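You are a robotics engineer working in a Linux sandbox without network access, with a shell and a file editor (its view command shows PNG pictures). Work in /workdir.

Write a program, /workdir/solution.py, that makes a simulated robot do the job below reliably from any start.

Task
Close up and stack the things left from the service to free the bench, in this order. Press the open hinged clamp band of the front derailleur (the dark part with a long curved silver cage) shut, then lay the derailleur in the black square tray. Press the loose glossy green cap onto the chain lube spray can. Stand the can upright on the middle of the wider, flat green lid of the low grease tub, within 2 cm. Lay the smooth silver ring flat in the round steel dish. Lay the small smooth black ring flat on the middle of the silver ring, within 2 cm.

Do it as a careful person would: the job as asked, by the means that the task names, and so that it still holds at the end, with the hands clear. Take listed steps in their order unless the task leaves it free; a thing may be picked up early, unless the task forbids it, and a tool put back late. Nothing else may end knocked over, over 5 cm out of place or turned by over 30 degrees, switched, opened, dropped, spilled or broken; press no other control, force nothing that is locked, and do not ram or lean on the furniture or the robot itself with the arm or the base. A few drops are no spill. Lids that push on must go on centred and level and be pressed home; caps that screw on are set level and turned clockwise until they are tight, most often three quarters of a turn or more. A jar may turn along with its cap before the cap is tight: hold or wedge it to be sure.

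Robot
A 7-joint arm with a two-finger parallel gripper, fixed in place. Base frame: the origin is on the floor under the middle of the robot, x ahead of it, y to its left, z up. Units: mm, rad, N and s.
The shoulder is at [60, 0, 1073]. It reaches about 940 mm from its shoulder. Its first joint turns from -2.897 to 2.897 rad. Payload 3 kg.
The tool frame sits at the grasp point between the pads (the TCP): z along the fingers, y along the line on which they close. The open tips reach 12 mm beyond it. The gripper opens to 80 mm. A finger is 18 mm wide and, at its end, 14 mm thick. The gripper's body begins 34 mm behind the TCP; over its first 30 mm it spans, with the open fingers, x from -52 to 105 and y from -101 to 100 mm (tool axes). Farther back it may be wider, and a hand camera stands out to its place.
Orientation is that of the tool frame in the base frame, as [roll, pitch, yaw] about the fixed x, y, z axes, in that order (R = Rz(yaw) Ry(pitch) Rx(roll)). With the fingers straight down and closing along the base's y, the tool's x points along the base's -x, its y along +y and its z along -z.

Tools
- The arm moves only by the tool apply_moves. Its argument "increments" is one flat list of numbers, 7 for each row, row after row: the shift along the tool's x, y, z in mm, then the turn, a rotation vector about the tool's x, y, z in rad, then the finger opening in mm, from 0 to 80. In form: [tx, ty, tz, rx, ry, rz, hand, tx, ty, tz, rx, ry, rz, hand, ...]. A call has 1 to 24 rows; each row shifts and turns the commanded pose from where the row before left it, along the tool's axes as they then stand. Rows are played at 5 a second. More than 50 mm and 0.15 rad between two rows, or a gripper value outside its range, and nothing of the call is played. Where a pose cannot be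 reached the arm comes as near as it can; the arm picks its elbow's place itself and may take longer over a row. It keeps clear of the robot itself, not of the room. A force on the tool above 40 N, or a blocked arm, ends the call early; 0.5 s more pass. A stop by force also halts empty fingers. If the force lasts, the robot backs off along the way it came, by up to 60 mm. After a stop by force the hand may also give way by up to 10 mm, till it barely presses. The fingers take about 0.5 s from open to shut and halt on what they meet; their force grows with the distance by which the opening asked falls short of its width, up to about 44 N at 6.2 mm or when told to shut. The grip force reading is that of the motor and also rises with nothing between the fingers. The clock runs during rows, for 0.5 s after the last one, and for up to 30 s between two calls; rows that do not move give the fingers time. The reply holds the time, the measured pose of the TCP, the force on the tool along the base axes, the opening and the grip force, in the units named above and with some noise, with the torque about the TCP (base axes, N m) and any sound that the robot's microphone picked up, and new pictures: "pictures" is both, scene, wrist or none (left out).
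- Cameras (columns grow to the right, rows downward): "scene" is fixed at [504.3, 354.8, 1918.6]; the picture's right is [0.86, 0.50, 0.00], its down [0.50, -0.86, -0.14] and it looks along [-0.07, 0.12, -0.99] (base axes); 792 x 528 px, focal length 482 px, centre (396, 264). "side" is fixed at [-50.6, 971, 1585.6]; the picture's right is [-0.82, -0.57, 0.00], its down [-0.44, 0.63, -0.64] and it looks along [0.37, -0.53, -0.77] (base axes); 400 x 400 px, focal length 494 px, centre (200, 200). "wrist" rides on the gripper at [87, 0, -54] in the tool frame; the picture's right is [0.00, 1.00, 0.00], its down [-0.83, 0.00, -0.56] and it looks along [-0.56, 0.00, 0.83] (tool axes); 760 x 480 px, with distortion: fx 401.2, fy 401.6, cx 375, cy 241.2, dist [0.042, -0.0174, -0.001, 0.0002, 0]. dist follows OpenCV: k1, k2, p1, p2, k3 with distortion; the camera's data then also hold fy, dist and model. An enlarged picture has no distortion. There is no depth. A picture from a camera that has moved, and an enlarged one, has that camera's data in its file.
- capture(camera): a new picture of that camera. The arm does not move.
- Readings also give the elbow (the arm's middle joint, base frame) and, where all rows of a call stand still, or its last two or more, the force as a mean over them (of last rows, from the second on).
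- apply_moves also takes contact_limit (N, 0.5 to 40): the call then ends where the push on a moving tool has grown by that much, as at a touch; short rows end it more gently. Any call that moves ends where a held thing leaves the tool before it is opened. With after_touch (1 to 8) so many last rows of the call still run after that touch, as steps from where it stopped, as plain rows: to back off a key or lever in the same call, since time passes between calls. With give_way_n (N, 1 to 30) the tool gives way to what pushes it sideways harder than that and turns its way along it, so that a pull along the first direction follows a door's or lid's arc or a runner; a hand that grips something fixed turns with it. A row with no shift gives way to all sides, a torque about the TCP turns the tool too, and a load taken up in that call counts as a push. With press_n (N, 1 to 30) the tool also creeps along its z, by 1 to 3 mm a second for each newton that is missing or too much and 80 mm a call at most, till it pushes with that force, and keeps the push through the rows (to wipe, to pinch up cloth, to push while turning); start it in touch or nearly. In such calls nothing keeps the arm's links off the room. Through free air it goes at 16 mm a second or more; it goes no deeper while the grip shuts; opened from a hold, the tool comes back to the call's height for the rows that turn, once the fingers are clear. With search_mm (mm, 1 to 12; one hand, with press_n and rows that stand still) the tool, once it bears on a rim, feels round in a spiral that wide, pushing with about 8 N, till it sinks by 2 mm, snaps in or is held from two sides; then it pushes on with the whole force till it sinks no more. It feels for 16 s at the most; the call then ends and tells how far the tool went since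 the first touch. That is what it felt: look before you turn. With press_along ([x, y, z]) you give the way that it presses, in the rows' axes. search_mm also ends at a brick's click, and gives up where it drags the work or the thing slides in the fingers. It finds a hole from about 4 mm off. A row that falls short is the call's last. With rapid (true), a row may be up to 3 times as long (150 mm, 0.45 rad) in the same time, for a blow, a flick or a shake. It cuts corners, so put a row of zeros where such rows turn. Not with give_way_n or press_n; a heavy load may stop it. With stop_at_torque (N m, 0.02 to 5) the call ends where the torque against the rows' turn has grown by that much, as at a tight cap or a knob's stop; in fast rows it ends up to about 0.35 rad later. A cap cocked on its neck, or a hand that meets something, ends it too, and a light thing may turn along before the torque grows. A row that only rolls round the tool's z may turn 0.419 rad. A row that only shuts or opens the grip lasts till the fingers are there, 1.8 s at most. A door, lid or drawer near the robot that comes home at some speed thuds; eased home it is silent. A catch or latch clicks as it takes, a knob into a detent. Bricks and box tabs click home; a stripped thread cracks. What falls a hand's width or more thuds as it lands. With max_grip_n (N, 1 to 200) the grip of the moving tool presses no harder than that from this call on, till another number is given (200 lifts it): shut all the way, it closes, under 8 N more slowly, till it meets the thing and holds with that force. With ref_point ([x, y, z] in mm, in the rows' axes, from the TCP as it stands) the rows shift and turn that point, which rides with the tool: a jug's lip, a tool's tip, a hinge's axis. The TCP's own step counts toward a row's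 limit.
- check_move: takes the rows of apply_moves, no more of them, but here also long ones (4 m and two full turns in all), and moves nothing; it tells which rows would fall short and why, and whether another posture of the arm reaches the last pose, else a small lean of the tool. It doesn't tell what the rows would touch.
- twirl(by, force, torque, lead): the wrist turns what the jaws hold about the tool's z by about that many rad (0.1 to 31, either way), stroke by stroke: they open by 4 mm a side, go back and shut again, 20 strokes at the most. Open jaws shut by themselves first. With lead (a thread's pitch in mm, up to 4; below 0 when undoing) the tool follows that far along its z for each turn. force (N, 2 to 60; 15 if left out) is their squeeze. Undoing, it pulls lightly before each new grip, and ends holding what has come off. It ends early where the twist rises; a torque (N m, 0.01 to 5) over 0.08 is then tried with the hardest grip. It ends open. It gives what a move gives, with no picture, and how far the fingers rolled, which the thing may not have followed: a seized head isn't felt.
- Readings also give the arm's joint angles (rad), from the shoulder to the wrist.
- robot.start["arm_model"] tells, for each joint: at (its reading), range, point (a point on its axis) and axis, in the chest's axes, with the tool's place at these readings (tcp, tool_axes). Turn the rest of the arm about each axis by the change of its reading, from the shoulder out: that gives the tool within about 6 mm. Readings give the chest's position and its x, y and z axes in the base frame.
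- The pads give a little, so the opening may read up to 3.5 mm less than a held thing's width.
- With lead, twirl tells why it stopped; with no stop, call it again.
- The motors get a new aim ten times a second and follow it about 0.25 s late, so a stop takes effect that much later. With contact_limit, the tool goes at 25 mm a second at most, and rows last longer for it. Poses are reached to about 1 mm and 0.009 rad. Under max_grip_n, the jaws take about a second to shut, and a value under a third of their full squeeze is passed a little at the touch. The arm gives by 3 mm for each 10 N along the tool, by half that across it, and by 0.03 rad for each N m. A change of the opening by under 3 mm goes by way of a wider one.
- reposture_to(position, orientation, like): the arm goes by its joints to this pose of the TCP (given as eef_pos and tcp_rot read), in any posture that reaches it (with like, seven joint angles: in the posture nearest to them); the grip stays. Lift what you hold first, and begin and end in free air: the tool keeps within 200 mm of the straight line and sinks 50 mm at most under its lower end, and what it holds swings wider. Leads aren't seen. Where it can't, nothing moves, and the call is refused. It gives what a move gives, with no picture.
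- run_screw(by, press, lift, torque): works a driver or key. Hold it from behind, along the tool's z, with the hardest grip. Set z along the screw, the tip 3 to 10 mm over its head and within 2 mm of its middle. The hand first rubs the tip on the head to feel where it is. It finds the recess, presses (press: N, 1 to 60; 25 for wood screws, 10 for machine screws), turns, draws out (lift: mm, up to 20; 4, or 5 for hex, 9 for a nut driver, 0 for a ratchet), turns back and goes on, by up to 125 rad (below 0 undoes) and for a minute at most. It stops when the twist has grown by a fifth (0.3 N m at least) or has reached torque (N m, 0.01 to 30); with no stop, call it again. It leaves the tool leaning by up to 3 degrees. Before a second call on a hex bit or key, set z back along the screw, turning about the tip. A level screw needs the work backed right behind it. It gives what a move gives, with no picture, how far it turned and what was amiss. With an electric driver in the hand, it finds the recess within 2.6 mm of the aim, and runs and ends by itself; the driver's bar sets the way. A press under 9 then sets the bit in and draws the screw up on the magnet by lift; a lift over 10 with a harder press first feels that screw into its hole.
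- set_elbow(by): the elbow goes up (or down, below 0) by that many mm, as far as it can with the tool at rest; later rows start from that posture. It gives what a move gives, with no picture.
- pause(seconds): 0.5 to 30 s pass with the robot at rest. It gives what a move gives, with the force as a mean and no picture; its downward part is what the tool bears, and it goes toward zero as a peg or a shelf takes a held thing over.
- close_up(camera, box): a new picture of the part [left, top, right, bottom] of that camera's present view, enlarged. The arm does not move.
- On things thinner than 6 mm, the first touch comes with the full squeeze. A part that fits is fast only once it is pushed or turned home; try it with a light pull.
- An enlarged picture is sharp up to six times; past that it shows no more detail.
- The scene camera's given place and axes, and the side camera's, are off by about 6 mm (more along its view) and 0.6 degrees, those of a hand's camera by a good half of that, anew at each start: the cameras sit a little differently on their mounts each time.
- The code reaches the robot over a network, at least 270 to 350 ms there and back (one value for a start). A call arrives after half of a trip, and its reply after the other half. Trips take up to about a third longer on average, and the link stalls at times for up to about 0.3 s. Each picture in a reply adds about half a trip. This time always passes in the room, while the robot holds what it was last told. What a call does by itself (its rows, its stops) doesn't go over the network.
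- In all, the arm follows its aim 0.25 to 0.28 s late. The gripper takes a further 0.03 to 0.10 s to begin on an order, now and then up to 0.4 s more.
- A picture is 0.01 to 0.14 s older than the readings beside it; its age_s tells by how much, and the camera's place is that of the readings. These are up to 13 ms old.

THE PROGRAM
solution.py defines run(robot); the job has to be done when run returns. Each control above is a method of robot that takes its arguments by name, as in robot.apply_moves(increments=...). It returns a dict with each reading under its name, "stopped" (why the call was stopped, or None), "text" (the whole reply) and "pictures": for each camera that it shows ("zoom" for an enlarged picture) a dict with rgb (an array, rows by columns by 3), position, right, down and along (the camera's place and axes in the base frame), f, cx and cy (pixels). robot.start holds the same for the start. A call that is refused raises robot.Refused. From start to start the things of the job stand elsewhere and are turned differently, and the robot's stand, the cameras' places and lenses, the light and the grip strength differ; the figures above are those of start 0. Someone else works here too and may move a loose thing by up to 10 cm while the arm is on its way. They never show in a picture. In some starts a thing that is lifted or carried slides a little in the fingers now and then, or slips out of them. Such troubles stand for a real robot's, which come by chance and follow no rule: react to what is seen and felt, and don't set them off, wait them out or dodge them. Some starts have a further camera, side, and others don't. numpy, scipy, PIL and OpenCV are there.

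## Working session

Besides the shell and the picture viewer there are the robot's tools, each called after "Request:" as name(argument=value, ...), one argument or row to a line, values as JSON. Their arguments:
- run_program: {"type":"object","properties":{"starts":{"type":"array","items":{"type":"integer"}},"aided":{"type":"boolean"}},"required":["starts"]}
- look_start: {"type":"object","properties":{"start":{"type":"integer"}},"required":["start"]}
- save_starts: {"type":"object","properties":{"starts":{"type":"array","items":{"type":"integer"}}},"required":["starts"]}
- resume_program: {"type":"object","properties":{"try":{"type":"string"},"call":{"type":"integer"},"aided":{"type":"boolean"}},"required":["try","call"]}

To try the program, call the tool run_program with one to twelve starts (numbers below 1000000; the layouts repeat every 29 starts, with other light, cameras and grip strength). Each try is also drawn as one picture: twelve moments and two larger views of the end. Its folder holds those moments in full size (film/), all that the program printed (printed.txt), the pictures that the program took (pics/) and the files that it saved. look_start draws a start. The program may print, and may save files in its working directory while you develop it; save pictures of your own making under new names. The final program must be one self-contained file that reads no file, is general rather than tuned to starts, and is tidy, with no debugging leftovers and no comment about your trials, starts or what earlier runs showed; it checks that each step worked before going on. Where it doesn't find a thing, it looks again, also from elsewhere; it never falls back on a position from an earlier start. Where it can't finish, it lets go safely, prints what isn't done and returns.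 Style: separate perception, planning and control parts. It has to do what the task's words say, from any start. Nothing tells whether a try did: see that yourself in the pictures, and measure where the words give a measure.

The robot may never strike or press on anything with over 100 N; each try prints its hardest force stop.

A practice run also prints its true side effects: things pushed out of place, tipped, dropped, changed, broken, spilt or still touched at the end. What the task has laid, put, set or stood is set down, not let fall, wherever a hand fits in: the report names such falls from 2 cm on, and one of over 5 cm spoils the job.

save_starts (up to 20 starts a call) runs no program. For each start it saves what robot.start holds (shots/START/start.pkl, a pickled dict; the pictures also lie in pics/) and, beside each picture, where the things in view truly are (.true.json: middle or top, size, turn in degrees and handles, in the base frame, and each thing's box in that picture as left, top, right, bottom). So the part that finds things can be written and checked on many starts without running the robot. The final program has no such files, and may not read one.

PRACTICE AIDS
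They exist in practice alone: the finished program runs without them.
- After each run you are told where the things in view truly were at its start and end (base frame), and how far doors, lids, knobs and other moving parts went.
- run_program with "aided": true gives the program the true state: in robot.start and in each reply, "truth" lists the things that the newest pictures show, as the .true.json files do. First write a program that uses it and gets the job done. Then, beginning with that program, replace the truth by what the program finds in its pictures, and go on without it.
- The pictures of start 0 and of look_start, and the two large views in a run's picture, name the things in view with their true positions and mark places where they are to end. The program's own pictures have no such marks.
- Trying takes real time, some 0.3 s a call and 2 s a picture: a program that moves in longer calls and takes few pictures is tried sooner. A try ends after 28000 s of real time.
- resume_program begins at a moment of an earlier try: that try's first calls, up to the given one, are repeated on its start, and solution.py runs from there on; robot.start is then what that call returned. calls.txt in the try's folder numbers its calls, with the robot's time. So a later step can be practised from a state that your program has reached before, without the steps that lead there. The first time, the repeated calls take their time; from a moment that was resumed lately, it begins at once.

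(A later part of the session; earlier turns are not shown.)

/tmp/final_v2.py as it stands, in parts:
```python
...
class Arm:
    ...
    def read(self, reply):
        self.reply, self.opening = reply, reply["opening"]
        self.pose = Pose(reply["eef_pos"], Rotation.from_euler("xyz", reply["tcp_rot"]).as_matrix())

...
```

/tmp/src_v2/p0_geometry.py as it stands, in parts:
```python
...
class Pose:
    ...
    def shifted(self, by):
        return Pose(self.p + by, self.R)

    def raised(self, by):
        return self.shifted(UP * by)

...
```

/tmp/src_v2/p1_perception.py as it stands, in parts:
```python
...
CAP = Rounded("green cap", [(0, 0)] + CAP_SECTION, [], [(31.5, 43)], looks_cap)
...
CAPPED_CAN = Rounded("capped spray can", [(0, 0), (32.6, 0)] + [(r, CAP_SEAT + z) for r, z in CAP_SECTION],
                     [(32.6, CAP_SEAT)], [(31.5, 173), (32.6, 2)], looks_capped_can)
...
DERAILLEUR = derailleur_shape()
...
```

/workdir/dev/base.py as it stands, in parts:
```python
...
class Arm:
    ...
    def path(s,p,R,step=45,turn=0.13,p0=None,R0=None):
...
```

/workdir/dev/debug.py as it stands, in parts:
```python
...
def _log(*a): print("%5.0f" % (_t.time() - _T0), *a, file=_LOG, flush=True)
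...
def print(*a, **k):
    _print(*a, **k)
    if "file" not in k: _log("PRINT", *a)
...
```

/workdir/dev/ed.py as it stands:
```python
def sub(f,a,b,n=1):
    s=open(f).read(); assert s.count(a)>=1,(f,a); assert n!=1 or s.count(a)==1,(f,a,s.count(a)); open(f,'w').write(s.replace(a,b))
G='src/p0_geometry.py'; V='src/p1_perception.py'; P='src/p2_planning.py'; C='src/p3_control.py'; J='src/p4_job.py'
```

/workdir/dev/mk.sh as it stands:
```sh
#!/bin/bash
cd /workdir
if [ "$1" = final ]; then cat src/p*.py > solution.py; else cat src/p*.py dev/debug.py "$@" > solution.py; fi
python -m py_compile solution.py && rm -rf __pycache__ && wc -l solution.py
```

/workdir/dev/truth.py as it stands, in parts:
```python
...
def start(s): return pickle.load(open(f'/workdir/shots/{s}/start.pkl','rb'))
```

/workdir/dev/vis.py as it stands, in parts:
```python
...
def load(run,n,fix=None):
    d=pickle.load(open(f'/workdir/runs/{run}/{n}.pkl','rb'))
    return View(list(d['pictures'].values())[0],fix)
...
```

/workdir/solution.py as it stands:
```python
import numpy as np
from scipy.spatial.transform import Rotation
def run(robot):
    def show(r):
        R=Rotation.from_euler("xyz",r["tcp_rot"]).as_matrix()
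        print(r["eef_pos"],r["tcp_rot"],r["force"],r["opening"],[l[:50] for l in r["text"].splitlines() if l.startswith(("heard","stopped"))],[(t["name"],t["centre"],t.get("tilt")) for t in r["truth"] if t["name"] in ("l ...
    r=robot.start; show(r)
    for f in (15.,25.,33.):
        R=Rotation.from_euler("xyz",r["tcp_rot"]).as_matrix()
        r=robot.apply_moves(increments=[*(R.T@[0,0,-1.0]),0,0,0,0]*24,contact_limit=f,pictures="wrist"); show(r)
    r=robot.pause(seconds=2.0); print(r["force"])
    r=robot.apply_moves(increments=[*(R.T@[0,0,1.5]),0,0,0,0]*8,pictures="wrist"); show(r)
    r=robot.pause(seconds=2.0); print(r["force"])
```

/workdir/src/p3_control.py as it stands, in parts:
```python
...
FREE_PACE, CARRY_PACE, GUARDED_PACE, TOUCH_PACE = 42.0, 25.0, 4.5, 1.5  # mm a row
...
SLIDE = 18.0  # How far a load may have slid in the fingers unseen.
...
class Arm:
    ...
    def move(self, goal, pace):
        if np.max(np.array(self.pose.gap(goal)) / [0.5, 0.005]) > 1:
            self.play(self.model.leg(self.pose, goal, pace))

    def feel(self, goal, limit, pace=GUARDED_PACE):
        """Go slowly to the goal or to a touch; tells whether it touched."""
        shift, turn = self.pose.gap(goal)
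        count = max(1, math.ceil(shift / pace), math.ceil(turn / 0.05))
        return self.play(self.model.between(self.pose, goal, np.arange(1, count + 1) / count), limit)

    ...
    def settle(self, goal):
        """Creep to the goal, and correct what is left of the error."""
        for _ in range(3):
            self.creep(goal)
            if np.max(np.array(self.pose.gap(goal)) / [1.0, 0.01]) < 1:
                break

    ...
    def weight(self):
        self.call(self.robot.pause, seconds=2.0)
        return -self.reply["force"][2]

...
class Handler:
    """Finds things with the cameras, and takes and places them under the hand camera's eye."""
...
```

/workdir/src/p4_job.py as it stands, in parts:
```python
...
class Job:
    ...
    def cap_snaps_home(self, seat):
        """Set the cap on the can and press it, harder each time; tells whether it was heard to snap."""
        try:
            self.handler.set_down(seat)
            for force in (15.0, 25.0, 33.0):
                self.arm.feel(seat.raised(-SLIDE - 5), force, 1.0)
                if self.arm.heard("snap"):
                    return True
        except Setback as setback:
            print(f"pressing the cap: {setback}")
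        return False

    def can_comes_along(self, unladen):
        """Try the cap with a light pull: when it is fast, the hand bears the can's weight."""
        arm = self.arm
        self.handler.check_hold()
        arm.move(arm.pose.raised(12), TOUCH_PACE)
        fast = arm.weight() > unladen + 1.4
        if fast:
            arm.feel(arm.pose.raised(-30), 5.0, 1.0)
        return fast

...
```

Request:
resume_program(
  try="039_start112",
  call=122,
  aided=true,
)

```text
start 112: the program ran to its end; ended at 332 s after 6 calls; force stops 0; side effects: lubricant can/cap is still touched; picture: runs/047_start112/film.png
truly, at the start (base frame, mm): derailleur clamp band middle [718.0, -81.0, 798.0], turned to 100.0 degrees (shut 0.0, open 100.0); front derailleur middle [691.0, -47.0, 778.0], turned 76.0 degrees; gear tray top [791.0, -240.0, 763.0], turned 170.0 degrees; chain lube can middle [662.0, 670.0, 841.0], turned 161.0 degrees; grease tub lid middle [695.0, 460.0, 802.0], turned -90.0 degrees; headset cup middle [510.0, 153.0, 766.0], turned 78.0 degrees; parts dish top [674.0, 294.0, 774.0], turned -21.0 degrees; headset spacer middle [505.0, 71.0, 765.0], turned -1.0 degrees; derailleur cable arm middle [619.0, 4.0, 798.0], turned to -0.0 degrees (shut 0.0, open 25.0)
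truly, at the end (base frame, mm): derailleur clamp band middle [759.0, -272.0, 790.0], turned to -0.0 degrees (shut 0.0, open 100.0); front derailleur middle [780.0, -255.0, 782.0], turned 39.0 degrees; gear tray top [791.0, -240.0, 763.0], turned 170.0 degrees; chain lube can middle [663.0, 671.0, 841.0], turned 161.0 degrees; grease tub lid middle [695.0, 460.0, 802.0], turned -90.0 degrees; headset cup middle [510.0, 153.0, 766.0], turned 78.0 degrees; parts dish top [674.0, 294.0, 774.0], turned -21.0 degrees; headset spacer middle [505.0, 71.0, 765.0], turned -1.0 degrees; lid middle [663.0, 671.0, 913.0], turned 14.0 degrees; bell lever middle [826.0, 618.0, 777.0], turned to -0.0 degrees (shut 0.0, open 20.0); bicycle bell middle [874.0, 635.0, 782.0], turned -70.0 degrees; grease tub middle [695.0, 460.0, 782.0], turned -90.0 degrees; bicycle lamp middle [863.0, 741.0, 774.0], turned -165.0 degrees; lamp key middle [872.0, 763.0, 790.0], slid to -0.0 (shut 0.0, open 2.0); tyre lever middle [860.0, 535.0, 764.0], turned 8.0 degrees; tyre lever middle [854.0, 499.0, 764.0], turned 1.0 degrees
truly, parts that move: derailleur clamp band turns from 0 (shut) to 100 (open) degrees: 100 at the start, -0 to 100 on the way, -0 at the end; derailleur cable arm turns from 0 (shut) to 25 (open) degrees: -0 at the start, -0 to -0 on the way, -0 at the end; bell lever turns from 0 (shut) to 20 (open) degrees: -0 at the start, -0 to -0 on the way, -0 at the end; lamp key slides from 0 (shut) to 2 (open) mm: -0 at the start, -0 to -0 on the way, -0 at the end
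[664.1, 670.1, 928.3] [-3.138, -0.766, 0.782] [-0.7, -0.7, 1.3] 64.8 ['stopped in row 3: the force on the tool changed by'] [('chain lube can', [662.0, 670.0, 841.0], 0), ('lid', [664.0, 670.0, 919.0], 6)]
[663.9, 669.8, 922.4] [3.14, -0.764, 0.784] [-0.5, -0.4, 2.5] 64.8 ['heard: snap', 'stopped in row 20: the force on the tool changed b'] [('chain lube can', [664.0, 671.0, 841.0], 1), ('lid', [663.0, 669.0, 913.0], 1)]
[663.9, 672.0, 921.6] [3.135, -0.778, 0.792] [1.5, 1.1, 2.7] 64.7 ['stopped in row 24: the force on the tool changed b'] [('chain lube can', [663.0, 671.0, 841.0], 0), ('lid', [663.0, 671.0, 913.0], 0)]
[663.6, 671.6, 921.2] [3.141, -0.793, 0.791] [-0.9, 2.1, 30.7] 64.7 [] [('chain lube can', [663.0, 671.0, 841.0], 0), ('lid', [663.0, 671.0, 913.0], 0)]
[-1.2, 3.0, 30.0]
[664.0, 671.8, 921.2] [-3.136, -0.789, 0.787] [-0.5, 1.1, 13.7] 64.8 [] [('chain lube can', [663.0, 671.0, 841.0], 0), ('lid', [663.0, 671.0, 913.0], 0)]
[-0.5, -0.1, 13.1]
```

```bash
cd /workdir && python - <<'EOF'
import sys; sys.path.insert(0,'dev')
from ed import *
sub(J,'''            for force in (15.0, 25.0, 33.0):
                self.arm.feel(seat.raised(-SLIDE - 5), force, 1.0)
''','''            for force in (15.0, 23.0, 30.0):
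                self.arm.feel(self.arm.pose.raised(-35), force, TOUCH_PACE)
''')
sub(J,'''        arm.move(arm.pose.raised(12), TOUCH_PACE)
        fast = arm.weight() > unladen + 1.4
        if fast:
            arm.feel(arm.pose.raised(-30), 5.0, 1.0)
''','''        arm.settle(arm.pose.raised(8))
        fast = arm.weight() > unladen + 1.4
        if fast:
            arm.feel(arm.pose.raised(-20), 5.0, 1.0)
''')
EOF
cat > dev/x_slide.py <<'EOF'

# ---- development: pretend that the load slid down unseen (belief is wrong), or that the snap is not heard
_SD = Handler.set_down
def _sd(h, goal):
    k = int(abs(h.robot.start["eef_pos"][0]) * 10) % 4
    d = _FAKE.get(h.hold.shape, [0] * 4)[k]
    if d and h.hold.shape not in _USED:
        _USED.append(h.hold.shape); _log("FAKE", h.hold.shape.name, d); goal = goal.shifted(d)
    return _SD(h, goal)
_USED = []
Handler.set_down = _sd
_FAKE = {CAP: [[0, 0, -14], [0, 0, -26], [7, 7, -4], [0, 0, 12]], CAPPED_CAN: [[0, 0, -14], [0, 0, 12], [0, 0, -14], [0, 0, -24]],
         DERAILLEUR: [[0, 0, -12]] * 4}
EOF
dev/mk.sh dev/x_slide.py; python - <<'EOF'
import pickle,glob
for s in range(0,14):
    try:
        st=pickle.load(open(f'/workdir/shots/{s}/start.pkl','rb')); print(s,int(abs(st['eef_pos'][0])*10)%4,end='; ')
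    except Exception as e: print(s,e)
EOF
```

```text
1940 solution.py
0 2; 1 2; 2 0; 3 1; 4 0; 5 1; 6 1; 7 3; 8 3; 9 1; 10 0; 11 3; 12 1; 13 2; 
```

Request:
run_program(
  starts=[0,2,3,7],
  aided=true,
)

```text
start 0: the program ran to its end; ended at 489 s after 204 calls; force stops 0; side effects: none; picture: runs/048_start0/film.png
truly, at the start (base frame, mm): derailleur clamp band middle [569.0, 411.0, 798.0], turned to 100.0 degrees (shut 0.0, open 100.0); front derailleur middle [525.0, 406.0, 778.0], turned 134.0 degrees; gear tray top [728.0, 289.0, 763.0], turned 64.0 degrees; chain lube can middle [312.0, 670.0, 841.0], turned 77.0 degrees; grease tub lid middle [237.0, 746.0, 802.0], turned -45.0 degrees; headset cup middle [462.0, 552.0, 766.0], turned 40.0 degrees; parts dish top [295.0, 491.0, 774.0], turned 46.0 degrees; headset spacer middle [405.0, 384.0, 765.0], turned 177.0 degrees; steel parts dish middle [295.0, 491.0, 781.0], turned 46.0 degrees; lid middle [156.0, 636.0, 783.0], turned -45.0 degrees
truly, at the end (base frame, mm): derailleur clamp band middle [735.0, 313.0, 790.0], turned to 0.1 degrees (shut 0.0, open 100.0); front derailleur middle [715.0, 294.0, 782.0], turned -137.0 degrees; gear tray top [729.0, 290.0, 763.0], turned 64.0 degrees; chain lube can middle [237.0, 746.0, 890.0], turned 94.0 degrees; grease tub lid middle [237.0, 746.0, 802.0], turned -45.0 degrees; headset cup middle [295.0, 492.0, 780.0], turned 55.0 degrees; parts dish top [295.0, 491.0, 774.0], turned 46.0 degrees; headset spacer middle [293.0, 491.0, 791.0], turned -164.0 degrees; lid middle [237.0, 746.0, 962.0], turned -45.0 degrees; grease tub middle [237.0, 746.0, 782.0], turned -45.0 degrees; tyre lever middle [344.0, 856.0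, 764.0], turned 39.0 degrees; tyre lever middle [322.0, 886.0, 764.0], turned 46.0 degrees; left pedal middle [460.0, 714.0, 772.0], turned -33.0 degrees; tyre lever middle [300.0, 916.0, 764.0], turned 53.0 degrees; steel parts dish middle [295.0, 491.0, 781.0], turned 46.0 degrees; bell lever middle [218.0, 950.0, 777.0], turned to -0.0 degrees (shut 0.0, open 20.0)
truly, parts that move: derailleur clamp band turns from 0 (shut) to 100 (open) degrees: 100 at the start, -0 to 100 on the way, 0.1 at the end; derailleur cable arm turns from 0 (shut) to 25 (open) degrees: -0 at the start, -0 to -0 on the way, -0 at the end; derailleur cage slides from 0 (shut) to 12 (open) mm: -0 at the start, -0 to -0 on the way, -0 at the end; left pedal spindle turns from 0 (shut) to 360 (open) degrees: -0 at the start, -0 to -0 on the way, -0 at the end; kickstand foot slides from 0 (shut) to 40 (open) mm: 0 at the start, 0 to 0 on the way, 0 at the end; kickstand lock collar turns from 0 (shut) to 180 (open) degrees: -0 at the start, -0 to -0 on the way, -0 at the end; bell lever turns from 0 (shut) to 20 (open) degrees: -0 at the start, -0 to -0 on the way, -0 at the end; right pedal spindle turns from 0 (shut) to 360 (open) degrees: -0 at the start, -0 to -0 on the way, -0 at the end
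All steps are done.

start 2: the program ran to its end; ended at 522 s after 170 calls; force stops 0; side effects: lubricant can tipped; lubricant can was dropped, not set down; picture: runs/048_start2/film.png
truly, at the start (base frame, mm): derailleur clamp band middle [518.0, -469.0, 798.0], turned to 100.0 degrees (shut 0.0, open 100.0); front derailleur middle [510.0, -513.0, 778.0], turned -153.0 degrees; gear tray top [443.0, -692.0, 763.0], turned 127.0 degrees; chain lube can middle [946.0, 64.0, 841.0], turned 96.0 degrees; grease tub lid middle [817.0, -166.0, 802.0], turned -135.0 degrees; headset cup middle [600.0, -425.0, 766.0], turned 5.0 degrees; parts dish top [610.0, -233.0, 774.0], turned -119.0 degrees; headset spacer middle [478.0, -400.0, 765.0], turned 24.0 degrees; lid middle [707.0, -85.0, 783.0], turned -135.0 degrees
truly, at the end (base frame, mm): derailleur clamp band middle [426.0, -673.0, 790.0], turned to 0.1 degrees (shut 0.0, open 100.0); front derailleur middle [434.0, -699.0, 782.0], turned -74.0 degrees; gear tray top [443.0, -692.0, 763.0], turned 127.0 degrees; chain lube can middle [967.0, 172.0, 793.0], turned 169.0 degrees; grease tub lid middle [817.0, -166.0, 802.0], turned -135.0 degrees; headset cup middle [600.0, -425.0, 766.0], turned 5.0 degrees; parts dish top [610.0, -233.0, 774.0], turned -119.0 degrees; headset spacer middle [478.0, -400.0, 765.0], turned 24.0 degrees; grease tub middle [817.0, -166.0, 782.0], turned -135.0 degrees; bell lever middle [1021.0, -147.0, 777.0], turned to -0.0 degrees (shut 0.0, open 20.0); lid middle [981.0, 243.0, 793.0], turned -11.0 degrees; bicycle bell middle [1067.0, -169.0, 782.0], turned -115.0 degrees; tyre lever middle [986.0, -229.0, 764.0], turned -37.0 degrees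; bicycle lamp middle [1134.0, -87.0, 774.0], turned 150.0 degrees; lamp key middle [1156.0, -77.0, 790.0], slid to -0.0 (shut 0.0, open 2.0); tyre lever middle [956.0, -251.0, 764.0], turned -44.0 degrees
truly, parts that move: derailleur clamp band turns from 0 (shut) to 100 (open) degrees: 100 at the start, -0 to 100 on the way, 0.1 at the end; derailleur cage slides from 0 (shut) to 12 (open) mm: -0 at the start, -0 to -0 on the way, -0 at the end; derailleur cable arm turns from 0 (shut) to 25 (open) degrees: -0 at the start, -0 to -0 on the way, -0 at the end; left pedal spindle turns from 0 (shut) to 360 (open) degrees: -0 at the start, -0 to -0 on the way, -0 at the end; bell lever turns from 0 (shut) to 20 (open) degrees: -0 at the start, -0 to -0 on the way, -0 at the end; lamp key slides from 0 (shut) to 2 (open) mm: -0 at the start, -0 to -0 on the way, -0 at the end; kickstand foot slides from 0 (shut) to 40 (open) mm: 0 at the start, 0 to 0 on the way, 0 at the end; kickstand lock collar turns from 0 (shut) to 180 (open) degrees: -0 at the start, -0 to -0 on the way, -0 at the end
stand the can on the grease tub: stopped in row 4: the held thing left the tool; the commanded pose is now the measured one
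stand the can on the grease tub: the arm cannot both take and place the capped spray can
stand the can on the grease tub: the arm cannot both take and place the capped spray can
stand the can on the grease tub: the arm cannot both take and place the capped spray can
stand the can on the grease tub: the arm cannot both take and place the capped spray can
stand the can on the grease tub: the arm cannot both take and place the capped spray can
Not done: stand the can on the grease tub; lay the silver ring in the dish; lay the black ring on the silver ring

start 3: the program ran to its end; ended at 555 s after 226 calls; force stops 0; side effects: none; picture: runs/048_start3/film.png
truly, at the start (base frame, mm): derailleur clamp band middle [742.0, -6.0, 798.0], turned to 100.0 degrees (shut 0.0, open 100.0); front derailleur middle [706.0, -31.0, 778.0], turned 163.0 degrees; gear tray top [791.0, -240.0, 763.0], turned 170.0 degrees; chain lube can middle [561.0, 667.0, 841.0], turned 141.0 degrees; grease tub lid middle [695.0, 460.0, 802.0], turned -90.0 degrees; headset cup middle [507.0, 118.0, 766.0], turned -84.0 degrees; parts dish top [662.0, 312.0, 774.0], turned -4.0 degrees; headset spacer middle [506.0, -51.0, 765.0], turned 81.0 degrees; derailleur cage middle [678.0, -7.0, 802.0], slid to -0.0 (shut 0.0, open 12.0); derailleur cable arm middle [652.0, -100.0, 798.0], turned to -0.0 degrees (shut 0.0, open 25.0)
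truly, at the end (base frame, mm): derailleur clamp band middle [764.0, -270.0, 790.0], turned to 0.2 degrees (shut 0.0, open 100.0); front derailleur middle [785.0, -253.0, 782.0], turned 40.0 degrees; gear tray top [792.0, -240.0, 763.0], turned 170.0 degrees; chain lube can middle [696.0, 460.0, 890.0], turned 126.0 degrees; grease tub lid middle [695.0, 460.0, 802.0], turned -90.0 degrees; headset cup middle [662.0, 311.0, 780.0], turned -58.0 degrees; parts dish top [662.0, 312.0, 774.0], turned -4.0 degrees; headset spacer middle [662.0, 312.0, 791.0], turned 81.0 degrees; lid middle [696.0, 460.0, 962.0], turned -30.0 degrees; grease tub middle [695.0, 460.0, 782.0], turned -90.0 degrees; steel parts dish middle [662.0, 312.0, 781.0], turned -4.0 degrees; tyre lever middle [848.0, 462.0, 764.0], turned -6.0 degrees; tyre lever middle [854.0, 498.0, 764.0], turned 1.0 degrees; left pedal middle [830.0, 280.0, 772.0], turned -78.0 degrees; tyre lever middle [860.0, 535.0, 764.0], turned 8.0 degrees; bicycle bell middle [874.0, 635.0, 782.0], turned -70.0 degrees
truly, parts that move: derailleur clamp band turns from 0 (shut) to 100 (open) degrees: 100 at the start, -0 to 100 on the way, 0.2 at the end; derailleur cage slides from 0 (shut) to 12 (open) mm: -0 at the start, -0 to -0 on the way, -0 at the end; derailleur cable arm turns from 0 (shut) to 25 (open) degrees: -0 at the start, -0 to -0 on the way, -0 at the end; kickstand foot slides from 0 (shut) to 40 (open) mm: 0 at the start, 0 to 0 on the way, 0 at the end; kickstand lock collar turns from 0 (shut) to 180 (open) degrees: -0 at the start, -0 to -0 on the way, -0 at the end; left pedal spindle turns from 0 (shut) to 360 (open) degrees: -0 at the start, -0 to -0 on the way, -0 at the end; bell lever turns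 from 0 (shut) to 20 (open) degrees: -0 at the start, -0 to -0 on the way, -0 at the end
pressing the cap: the green cap did not come to rest where it should
All steps are done.

start 7: the program ran to its end; ended at 624 s after 253 calls; force stops 0; side effects: none; picture: runs/048_start7/film.png
truly, at the start (base frame, mm): derailleur clamp band middle [580.0, 504.0, 798.0], turned to 100.0 degrees (shut 0.0, open 100.0); front derailleur middle [539.0, 487.0, 778.0], turned 151.0 degrees; gear tray top [703.0, 403.0, 763.0], turned 148.0 degrees; chain lube can middle [102.0, 868.0, 841.0], turned -33.0 degrees; grease tub lid middle [202.0, 781.0, 802.0], turned -45.0 degrees; headset cup middle [424.0, 402.0, 766.0], turned -135.0 degrees; parts dish top [293.0, 633.0, 774.0], turned -45.0 degrees; headset spacer middle [346.0, 496.0, 765.0], turned 90.0 degrees; derailleur cable arm middle [471.0, 431.0, 798.0], turned to -0.0 degrees (shut 0.0, open 25.0)
truly, at the end (base frame, mm): derailleur clamp band middle [708.0, 366.0, 790.0], turned to 0.1 degrees (shut 0.0, open 100.0); front derailleur middle [695.0, 390.0, 782.0], turned 118.0 degrees; gear tray top [703.0, 403.0, 763.0], turned 148.0 degrees; chain lube can middle [201.0, 784.0, 890.0], turned -49.0 degrees; grease tub lid middle [201.0, 782.0, 802.0], turned -45.0 degrees; headset cup middle [294.0, 634.0, 780.0], turned -120.0 degrees; parts dish top [293.0, 633.0, 774.0], turned -45.0 degrees; headset spacer middle [294.0, 635.0, 791.0], turned 105.0 degrees; lid middle [201.0, 784.0, 962.0], turned 29.0 degrees; grease tub middle [201.0, 782.0, 782.0], turned -45.0 degrees; steel parts dish middle [293.0, 633.0, 781.0], turned -45.0 degrees; left pedal middle [424.0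, 750.0, 772.0], turned -33.0 degrees; tyre lever middle [308.0, 891.0, 764.0], turned 39.0 degrees; left pedal spindle middle [471.0, 719.0, 772.0], turned to -0.0 degrees (shut 0.0, open 360.0); tyre lever middle [286.0, 921.0, 764.0], turned 46.0 degrees; tyre lever middle [265.0, 951.0, 764.0], turned 53.0 degrees
truly, parts that move: derailleur clamp band turns from 0 (shut) to 100 (open) degrees: 100 at the start, -0 to 100 on the way, 0.1 at the end; derailleur cable arm turns from 0 (shut) to 25 (open) degrees: -0 at the start, -0 to -0 on the way, -0 at the end; derailleur cage slides from 0 (shut) to 12 (open) mm: -0 at the start, -0 to -0 on the way, -0 at the end; left pedal spindle turns from 0 (shut) to 360 (open) degrees: -0 at the start, -0 to -0 on the way, -0 at the end; right pedal spindle turns from 0 (shut) to 360 (open) degrees: -0 at the start, -0 to -0 on the way, -0 at the end; bell lever turns from 0 (shut) to 20 (open) degrees: -0 at the start, -0 to -0 on the way, -0 at the end; kickstand foot slides from 0 (shut) to 40 (open) mm: 0 at the start, 0 to 0 on the way, 0 at the end; kickstand lock collar turns from 0 (shut) to 180 (open) degrees: -0 at the start, -0 to -0 on the way, -0 at the end
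stand the can on the grease tub: the capped spray can did not come to rest where it should
All steps are done.
```

```bash
cd /workdir && awk '/FAKE green/{p=1} p' runs/048_start2/log.txt | cut -c1-260 | head -75
```

```text
  285 FAKE green cap [0, 0, -14]
  287 #118 apply  8 7.0 t290 [946.2 65.7 931.1] F [0.6 0.5 1.4] op 64.9 q [-0.1 1.1 0.4 1.0 -0.6 0.5 -2.7]  | HELD true-tool [-6 -0 8] true-belief [-0 -0 0] tilt 0/0
  288 #119 apply  1 7.0 t292 [945.6 63.8 931.1] F [0.7 -0.1 -0.7] op 64.9 q [-0.2 1.1 0.4 1.0 -0.6 0.5 -2.8]  | HELD true-tool [-7 -0 8] true-belief [-1 -0 0] tilt 0/0
  290 #120 apply 24 4.0 t294 [945.8 63.2 924.5] F [0.5 0.5 1.0] op 64.9 q [-0.1 1.1 0.4 1.0 -0.6 0.5 -2.8] touch | HELD true-tool [-7 0 8] true-belief [-1 -1 -0] tilt 0/0
  291 #121 apply 23 4.0 t296 [945.9 63.1 924.5] F [0.0 0.2 0.1] op 64.9 q [-0.1 1.1 0.4 1.0 -0.6 0.5 -2.8] touch | HELD true-tool [-7 0 8] true-belief [-1 -1 -0] tilt 0/0
  292 #122 apply 23 4.0 t297 [946.0 62.9 924.5] F [-0.1 0.2 1.1] op 64.9 q [-0.1 1.1 0.4 1.0 -0.6 0.5 -2.8] touch | HELD true-tool [-6 -0 8] true-belief [-0 -0 -0] tilt 0/0
  294 #123 apply 24 15.0 t300 [946.2 63.3 923.0] F [0.2 -0.7 3.1] op 64.9 q [-0.1 1.1 0.4 1.0 -0.6 0.5 -2.7] touch heard: snap | HELD true-tool [-6 0 8] true-belief [-0 -1 0] tilt 0/0
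  295 #124 apply  3  t302 [945.9 63.2 922.5] F [0.2 0.6 0.2] op 79.7 q [-0.1 1.1 0.4 1.0 -0.6 0.5 -2.7]  
  296 #125 apply  6  t304 [946.6 61.9 953.6] F [0.2 0.4 0.1] op 79.7 q [-0.2 1.1 0.4 1.0 -0.6 0.5 -2.8]  
  296 #126 apply  2  t305 [945.0 61.9 994.1] F [0.1 -0.1 -1.4] op 79.7 q [-0.2 1.0 0.4 1.0 -0.6 0.6 -2.8]  
  297    plan 0.93 [796.10 0.05 1024.42 0.05 -0.24 -0.21]
  298 #127 apply  2  t307 [945.6 63.4 1023.1] F [-0.6 0.1 0.2] op 79.7 q [-0.2 1.0 0.4 1.0 -0.6 0.6 -2.8]  
  299 #128 repos  0  t309 [945.5 63.4 1023.0] F [0.1 0.7 0.3] op 79.7 q [0.1 0.9 0.0 1.0 -0.1 0.6 -3.0]  
  301 #129 apply 24  t315 [871.2 41.9 1023.9] F [-0.7 -0.3 0.6] op 79.7 q [0.3 0.8 -0.3 1.2 0.3 0.9 -0.9]  
  302 #130 apply  9  t317 [856.0 37.9 1024.9] F [0.5 0.1 0.6] op 79.7 q [0.3 0.8 -0.4 1.2 0.4 1.0 -0.4]  
  303 #131 repos  0  t319 [855.5 37.5 1025.1] F [0.2 0.9 0.0] op 79.7 q [0.0 0.7 0.0 1.2 0.1 1.0 -0.3]  
  303 #132 apply  1  t320 [855.6 38.6 1024.8] F [-0.9 0.9 0.5] op 79.7 q [0.0 0.7 0.0 1.2 0.1 1.0 -0.3]  
  304 #133 capture wrist eef [855.6 38.6 1024.8]
  306    seen capped spray can [945.9 63.1 759.4] yaw 0 tilt 0 match 0.86 share 1.00 err [-0.1 0.1]
  306    plan 0.00 [703.74 -0.24 1024.42 0.00 0.00 -0.24]
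  307 #134 apply 10  t325 [743.4 -169.1 1024.1] F [0.4 -0.7 -0.6] op 79.7 q [-0.1 0.5 -0.1 1.4 0.1 1.2 -0.3]  
  308 #135 apply  1  t326 [743.4 -168.2 1025.0] F [0.0 -0.5 -0.6] op 79.7 q [-0.2 0.5 -0.1 1.4 0.1 1.2 -0.3]  
  309 #136 capture wrist eef [743.4 -168.2 1025.0]
  310    seen grease tub [817.1 -166.5 759.4] yaw 0 tilt 0 match 0.96 share 1.00 err [0.1 -0.5]
  310    plan 0.50 [795.03 0.05 1024.42 0.05 -0.24 -0.22]
  313 #137 apply 10  t331 [852.2 39.1 1024.3] F [0.1 0.0 0.0] op 79.7 q [0.0 0.7 0.0 1.2 0.1 1.0 -0.3]  
  313 #138 apply  1  t332 [854.6 37.5 1023.8] F [0.6 0.2 0.4] op 79.7 q [0.0 0.7 0.0 1.2 0.1 1.0 -0.2]  
  314 #139 capture wrist eef [854.6 37.5 1023.8]
  316    seen capped spray can [946.0 63.1 759.4] yaw 0 tilt 0 match 0.83 share 1.00 err [-0.0 0.1]
  317    plan inf
  317    plan inf
  318    plan inf
  318    plan inf
  319    plan 5.36 [888.10 0.07 919.92 -0.04 -0.54 -3.07]
  319    plan 0.24 [775.09 -0.22 968.92 -0.53 -0.12 -1.79]
  319    plan 1.40 [888.10 0.07 922.58 -0.05 -0.66 -3.07]
  319    plan 0.24 [775.09 -0.22 971.58 -0.64 -0.14 -1.79]
  320    plan 1.40 [888.10 0.07 922.58 -0.05 -0.66 -3.07]
  322 #140 apply  1  t338 [855.7 37.6 1023.9] F [-0.3 0.3 -0.2] op 79.7 q [0.0 0.7 0.0 1.2 0.1 1.0 -0.2]  
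  324 #141 apply 24  t344 [930.7 57.7 1023.7] F [0.7 -0.5 0.9] op 79.7 q [-0.1 0.9 0.3 1.0 -0.4 0.7 -2.4]  
  325 #142 apply  9  t346 [945.9 62.4 1024.0] F [0.0 0.7 -0.9] op 79.7 q [-0.1 1.0 0.4 1.0 -0.5 0.6 -2.8]  
  325 #143 repos  0  t348 [946.1 62.9 1024.0] F [-0.3 0.2 0.6] op 79.7 q [0.1 0.9 0.0 1.0 -0.1 0.6 -3.0]  
  326 #144 apply  3  t349 [946.3 61.9 978.9] F [0.1 0.3 -0.8] op 79.7 q [0.1 1.0 0.0 1.0 -0.1 0.5 -3.0]  
  327 #145 capture wrist eef [946.3 61.9 978.9]
  327    seen capped spray can [946.4 63.6 759.4] yaw 0 tilt 0 match 0.97 share 0.93 err [0.4 0.6]
  328 #146 apply  7 7.0 t352 [946.7 65.3 947.7] F [0.0 -0.5 0.3] op 79.7 q [0.1 1.0 0.0 1.0 -0.1 0.4 -3.0]  
  329 #147 apply  1 7.0 t353 [946.6 63.1 950.7] F [-0.3 0.3 0.4] op 79.7 q [0.1 1.0 0.0 1.0 -0.1 0.4 -3.0]  
  330 #148 apply 10 6.0 t356 [945.9 63.9 925.0] F [-0.1 1.0 0.4] op 79.7 q [0.1 1.1 0.0 1.0 -0.1 0.4 -3.0]  
  331 #149 apply  3  t359 [945.9 63.4 924.7] F [-0.4 0.2 -0.7] op 65.0 q [0.1 1.1 0.0 1.0 -0.1 0.4 -3.0]  
  332 #150 apply  3  t360 [945.9 63.4 924.7] F [0.2 -0.6 0.1] op 64.7 q [0.1 1.1 0.0 1.0 -0.1 0.4 -3.0]  
  334 #151 apply  6  t362 [945.5 64.5 939.3] F [0.3 0.4 -2.3] op 64.7 q [0.1 1.0 0.0 1.0 -0.1 0.4 -3.0]  | HELD true-tool [-52 1 66] true-belief [-1 -1 -0] tilt 0/0
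  334       truth lid [945.0, 64.0, 927.0] -30.0 tilt 0 was [946.0, 63.0, 913.0]
  334    plan 0.08 [774.13 -0.22 973.70 -0.35 -0.56 -2.57]
  336 #152 apply  4  t365 [946.4 63.7 996.9] F [0.3 0.0 0.8] op 0.1 q [0.0 1.0 0.1 1.0 -0.1 0.5 -3.0] STOP stopped in row 4: the held thing left the tool; the commanded pose is now the measured one | HELD true-tool [-108 -107 175] true-belief [21 107 -120] til
  336       TRUTH-MOVED lid [981.0, 243.0, 793.0] -11.0 tilt 90 was [945.0, 64.0, 927.0]
  336 PRINT stand the can on the grease tub: stopped in row 4: the held thing left the tool; the commanded pose is now the measured one
  337 #153 pause  0  t368 [946.4 63.7 996.8] F [-0.4 -0.7 -0.7] op 0.1 q [0.0 1.0 0.1 1.0 -0.1 0.5 -3.0]  | HELD true-tool [-108 -107 175] true-belief [21 107 -120] tilt 90/0
  338 #154 apply  2  t369 [945.8 64.6 1022.9] F [0.4 -0.2 0.2] op 0.1 q [0.0 0.9 0.1 1.0 -0.2 0.6 -3.0]  
  340    plan 0.93 [804.36 0.02 1024.42 0.12 -0.22 -0.50]
  340 #155 apply  1  t371 [945.9 63.7 1025.2] F [-0.7 0.2 0.7] op 0.1 q [0.0 0.9 0.1 1.0 -0.2 0.6 -3.0]  
  342 #156 apply 24  t377 [873.4 22.2 1025.1] F [0.3 0.4 -1.1] op 0.1 q [0.1 0.8 -0.2 1.1 0.3 1.0 -0.9]  
  343 #157 apply  7  t379 [865.0 15.0 1025.9] F [-0.2 1.1 -0.1] op 0.1 q [0.2 0.8 -0.3 1.0 0.4 1.1 -0.7]  
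  344 #158 apply  1  t380 [864.6 17.3 1024.7] F [0.0 0.3 0.0] op 0.1 q [0.2 0.8 -0.3 1.1 0.4 1.1 -0.7]  
  345 #159 capture wrist eef [864.6 17.3 1024.7]
  353    seen capped spray can [951.9 93.1 792.0] yaw 79 tilt 90 match 0.87 share 1.00 err [-15.1 -78.9]
  362    seen capped spray can [951.9 93.1 792.0] yaw 79 tilt 90 match 0.87 share 1.00 err [-15.1 -78.9]
  362    plan inf
  362    plan inf
  362    plan inf
  362    plan inf
  362    plan inf
  362    plan inf
  362    plan inf
  363    plan inf
  371    seen capped spray can [951.9 93.1 792.0] yaw 79 tilt 90 match 0.87 share 1.00 err [-15.1 -78.9]
```

```bash
cd /workdir && for s in 0 3 7; do echo == $s; awk '/FAKE green/{p=1} p' runs/048_start$s/log.txt | cut -c1-200 | sed -E 's/ q \[[^]]*\]//' | head -14; done
```

```text
== 0
  273 FAKE green cap [7, 7, -4]
  275 #104 apply  6 7.0 t279 [319.5 677.9 931.1] F [0.6 0.0 -0.1] op 65.5  | HELD true-tool [-0 -0 1] true-belief [-0 -0 -1] tilt 0/0
  278 #105 apply 24 4.0 t281 [318.7 677.6 922.7] F [-0.6 -0.7 0.1] op 65.5 touch | HELD true-tool [-1 -0 1] true-belief [1 0 -0] tilt 0/0
  279 #106 apply 21 4.0 t283 [318.7 677.2 920.3] F [-0.9 -0.3 0.6] op 65.5 touch | HELD true-tool [-1 1 0] true-belief [-0 1 0] tilt 0/0
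  281 #107 apply 20 4.0 t285 [318.8 677.8 918.1] F [0.2 -0.8 -0.3] op 65.5 touch | HELD true-tool [-1 -0 0] true-belief [1 0 0] tilt 0/0
  281       truth chain lube can [318.0, 675.0, 841.0] 79.0 tilt 0 was [315.0, 673.0, 842.0]
  283 #108 apply 24 15.0 t288 [319.2 678.4 913.4] F [-0.7 -1.0 0.3] op 65.5 touch heard: snap | HELD true-tool [-1 0 0] true-belief [0 0 -0] tilt 0/0
  283       truth chain lube can [320.0, 679.0, 841.0] 78.0 tilt 0 was [318.0, 675.0, 841.0]
  284 #109 apply  3  t289 [320.1 677.4 913.8] F [-0.3 -0.3 -1.2] op 80.0  
  285 #110 apply  6  t291 [319.3 677.4 942.4] F [0.0 0.3 -0.4] op 80.0  
  286 #111 apply  2  t293 [319.2 677.0 981.6] F [-0.2 -0.2 0.0] op 80.0  
  287 #112 capture wrist eef [319.2 677.0 981.6]
  288    seen capped spray can [319.7 678.4 760.0] yaw 0 tilt 0 match 0.91 share 1.00 err [-0.3 -0.6]
  288    plan 0.01 [706.58 1.39 1024.97 0.00 0.00 0.61]
== 3
  277 FAKE green cap [0, 0, -26]
  280 #113 apply 11 7.0 t298 [560.7 667.0 917.9] F [-0.7 -0.3 4.2] op 65.1  | HELD true-tool [-1 0 4] true-belief [0 -0 0] tilt 0/0
  281 #114 apply  2 7.0 t300 [560.8 667.1 918.0] F [0.1 -1.0 0.6] op 65.1 touch | HELD true-tool [-2 0 4] true-belief [-0 -1 0] tilt 0/0
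  282 #115 apply  2 7.0 t301 [560.8 667.2 917.8] F [-1.0 -1.5 6.5] op 65.1  | HELD true-tool [-1 0 3] true-belief [-0 -1 0] tilt 0/0
  284 #116 apply  2 7.0 t302 [560.8 667.0 916.9] F [0.9 -0.6 0.3] op 65.1 touch heard: snap | HELD true-tool [-1 0 4] true-belief [-0 -0 0] tilt 0/0
  285 #117 apply  1 7.0 t304 [560.8 667.5 916.9] F [-0.2 -1.4 5.0] op 65.1  | HELD true-tool [-1 -0 4] true-belief [-0 0 0] tilt 0/0
  286 #118 apply 24 4.0 t305 [560.5 667.4 916.9] F [-0.2 0.3 0.4] op 65.1 touch | HELD true-tool [-2 -1 3] true-belief [-1 0 0] tilt 0/0
  287 #119 apply 24 4.0 t307 [560.9 667.5 917.0] F [0.6 -0.7 0.7] op 65.1 touch | HELD true-tool [-1 -0 4] true-belief [-0 0 0] tilt 0/0
  289 #120 apply 24 4.0 t308 [560.7 667.3 917.0] F [1.8 0.1 -0.4] op 65.1 touch | HELD true-tool [-2 0 4] true-belief [0 -1 0] tilt 0/0
  289 PRINT pressing the cap: the green cap did not come to rest where it should
  290 #121 apply  2 7.0 t310 [560.4 667.3 923.2] F [-0.3 1.1 -2.4] op 65.1  | HELD true-tool [-1 1 4] true-belief [0 -1 -0] tilt 1/1
  290       truth chain lube can [559.0, 668.0, 847.0] 141.0 tilt 1 was [561.0, 668.0, 841.0]
  291 #122 apply  1 7.0 t311 [561.2 667.3 926.1] F [0.2 -0.8 -3.1] op 65.1  | HELD true-tool [-2 0 4] true-belief [-0 -1 -0] tilt 0/0
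  291 #123 apply  1 7.0 t312 [560.3 667.0 924.9] F [-0.1 0.9 -2.9] op 65.1  | HELD true-tool [-2 -0 3] true-belief [-1 -0 0] tilt 0/0
== 7
  281 FAKE green cap [0, 0, 12]
  282 #111 apply  2 7.0 t289 [102.9 869.3 957.0] F [0.2 0.2 0.3] op 64.9  | HELD true-tool [-6 -0 8] true-belief [1 0 -0] tilt 0/0
  286 #112 apply 24 4.0 t295 [102.1 869.2 924.6] F [0.1 -1.4 0.8] op 64.9 touch | HELD true-tool [-6 -0 9] true-belief [0 0 -1] tilt 0/0
  289 #113 apply 24 15.0 t298 [102.3 869.3 923.4] F [-0.2 -0.6 2.0] op 64.9 touch heard: snap | HELD true-tool [-6 -0 9] true-belief [0 0 -1] tilt 0/0
  289 #114 apply  3  t300 [102.4 869.5 922.4] F [0.1 -0.1 0.0] op 79.9  
  290 #115 apply  6  t302 [102.2 869.5 953.0] F [0.6 -0.1 -1.1] op 79.9  
  291 #116 apply  2  t303 [102.6 869.6 992.1] F [0.5 0.2 -0.6] op 79.9  
  291    plan 0.84 [791.40 1.46 1025.25 0.15 -0.20 -0.63]
  292 #117 apply  2  t305 [101.9 869.6 1024.8] F [-0.9 0.5 0.0] op 79.9  
  293 #118 set_e  0  t306 [101.9 869.5 1026.0] F [0.5 0.4 0.1] op 79.9  out of reach, approached as far as the arm can: row 1 
  293 #119 repos  0  t308 [102.0 869.3 1026.2] F [0.5 -0.2 -0.9] op 79.9  
  295 #120 apply 24  t313 [144.7 791.2 1025.2] F [-0.4 0.1 -0.1] op 79.9  
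  296 #121 apply  4  t315 [146.7 786.8 1026.2] F [-0.2 0.7 0.4] op 79.9  
  297 #122 apply  1  t316 [146.8 787.0 1024.8] F [0.5 -0.8 -0.1] op 79.9  
```

```bash
cd /workdir && dev/mk.sh final && cp solution.py /tmp/final_v3.py && awk 'length>120{print FILENAME": "FNR}' solution.py; python -m pyflakes solution.py 2>&1 | head; python - <<'EOF'
import re
s=open('/workdir/solution.py').read()
names=set(re.findall(r'def (\w+)',s))|set(re.findall(r'\b([A-Z][A-Z_]{2,})\b',s))
print([n for n in names if len(re.findall(r'\b'+n+r'\b',s))<2])
print([l for l in s.splitlines() if re.search(r'open\(|pickle|truth|debug|trial run|start \d',l)])
EOF
diff /tmp/final_v2.py solution.py
```

```text
1853 solution.py
python3.13: No module named pyflakes
['TM_CCOEFF_NORMED', 'INTER_LINEAR', '__matmul__', 'run']
[]
876c876
< FINGER_TIP, FINGER_WIDTH, PAD_MIDDLE, PALM, END_GRIP = 12.0, 18.0, 4.5, 34.0, 12.0
---
> FINGER_TIP, FINGER_WIDTH, PAD_MIDDLE, PALM, END_GRIP, TIP_GAP = 12.0, 18.0, 4.5, 34.0, 12.0, 2.4
1004c1004
<         lowest = FINGER_TIP * math.cos(lean) + 9 * math.sin(lean) + 1.5
---
>         lowest = FINGER_TIP * math.cos(lean) + 9 * math.sin(lean) + TIP_GAP
1013c1013
<     walls = [Grip(4.0, Pose([0, side * (inside + width / 2), FINGER_TIP + 1.5], tool_axes(0)), width, width + 9)
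---
>     walls = [Grip(4.0, Pose([0, side * (inside + width / 2), FINGER_TIP + TIP_GAP], tool_axes(0)), width, width + 9)
1255a1256
> SLIDE = 18.0  # How far a load may have slid in the fingers unseen.
1548,1549c1549,1550
<     def set_down(self, goal, slack=5.0):
<         """Lower the held thing till it rests at about the goal; that also levels one that sags."""
---
>     def set_down(self, goal):
>         """Lower the held thing till it rests. More touches level one that sags; one that has slid stays higher."""
1551c1552
<         self.arm.settle(goal.raised(7 + slack + sag))
---
>         self.arm.settle(goal.raised(SLIDE + 4 + sag))
1553c1554
<             touched = self.arm.feel(goal.raised(-12), 9.0 if sag else 4.0, TOUCH_PACE)
---
>             touched = self.arm.feel(goal.raised(-SLIDE), 9.0 if sag else 4.0, TOUCH_PACE)
1555c1556
<             if touched and self.arm.pose.p[2] < goal.p[2] + slack:
---
>             if touched and self.arm.pose.p[2] < goal.p[2] + 5:
1557c1558,1559
<         raise Setback(f"the {self.hold.shape.name} did not come to rest where it should")
---
>         if not touched or self.arm.pose.p[2] > goal.p[2] + SLIDE:
>             raise Setback(f"the {self.hold.shape.name} did not come to rest where it should")
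1608c1610
<         self.set_down(goal, 12.0)
---
>         self.set_down(goal)
1729,1734c1731
<         handler.set_down(seat)
<         for force in (15.0, 25.0, 33.0):
<             arm.feel(seat.raised(-15), force, 1.0)
<             if arm.heard("snap") or self.can_comes_along(seat, unladen):
<                 break
<         else:
---
>         if not self.cap_snaps_home(seat) and not self.can_comes_along(unladen):
1740c1737,1749
<     def can_comes_along(self, seat, unladen):
---
>     def cap_snaps_home(self, seat):
>         """Set the cap on the can and press it, harder each time; tells whether it was heard to snap."""
>         try:
>             self.handler.set_down(seat)
>             for force in (15.0, 23.0, 30.0):
>                 self.arm.feel(self.arm.pose.raised(-35), force, TOUCH_PACE)
>                 if self.arm.heard("snap"):
>                     return True
>         except Setback as setback:
>             print(f"pressing the cap: {setback}")
>         return False
> 
>     def can_comes_along(self, unladen):
1742,1744c1751,1756
<         self.arm.move(seat.raised(6), TOUCH_PACE)
<         fast = self.arm.weight() > unladen + 1.4
<         self.arm.feel(seat.raised(-8), 5.0, 1.0)
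---
>         arm = self.arm
>         self.handler.check_hold()
>         arm.settle(arm.pose.raised(8))
>         fast = arm.weight() > unladen + 1.4
>         if fast:
>             arm.feel(arm.pose.raised(-20), 5.0, 1.0)
```

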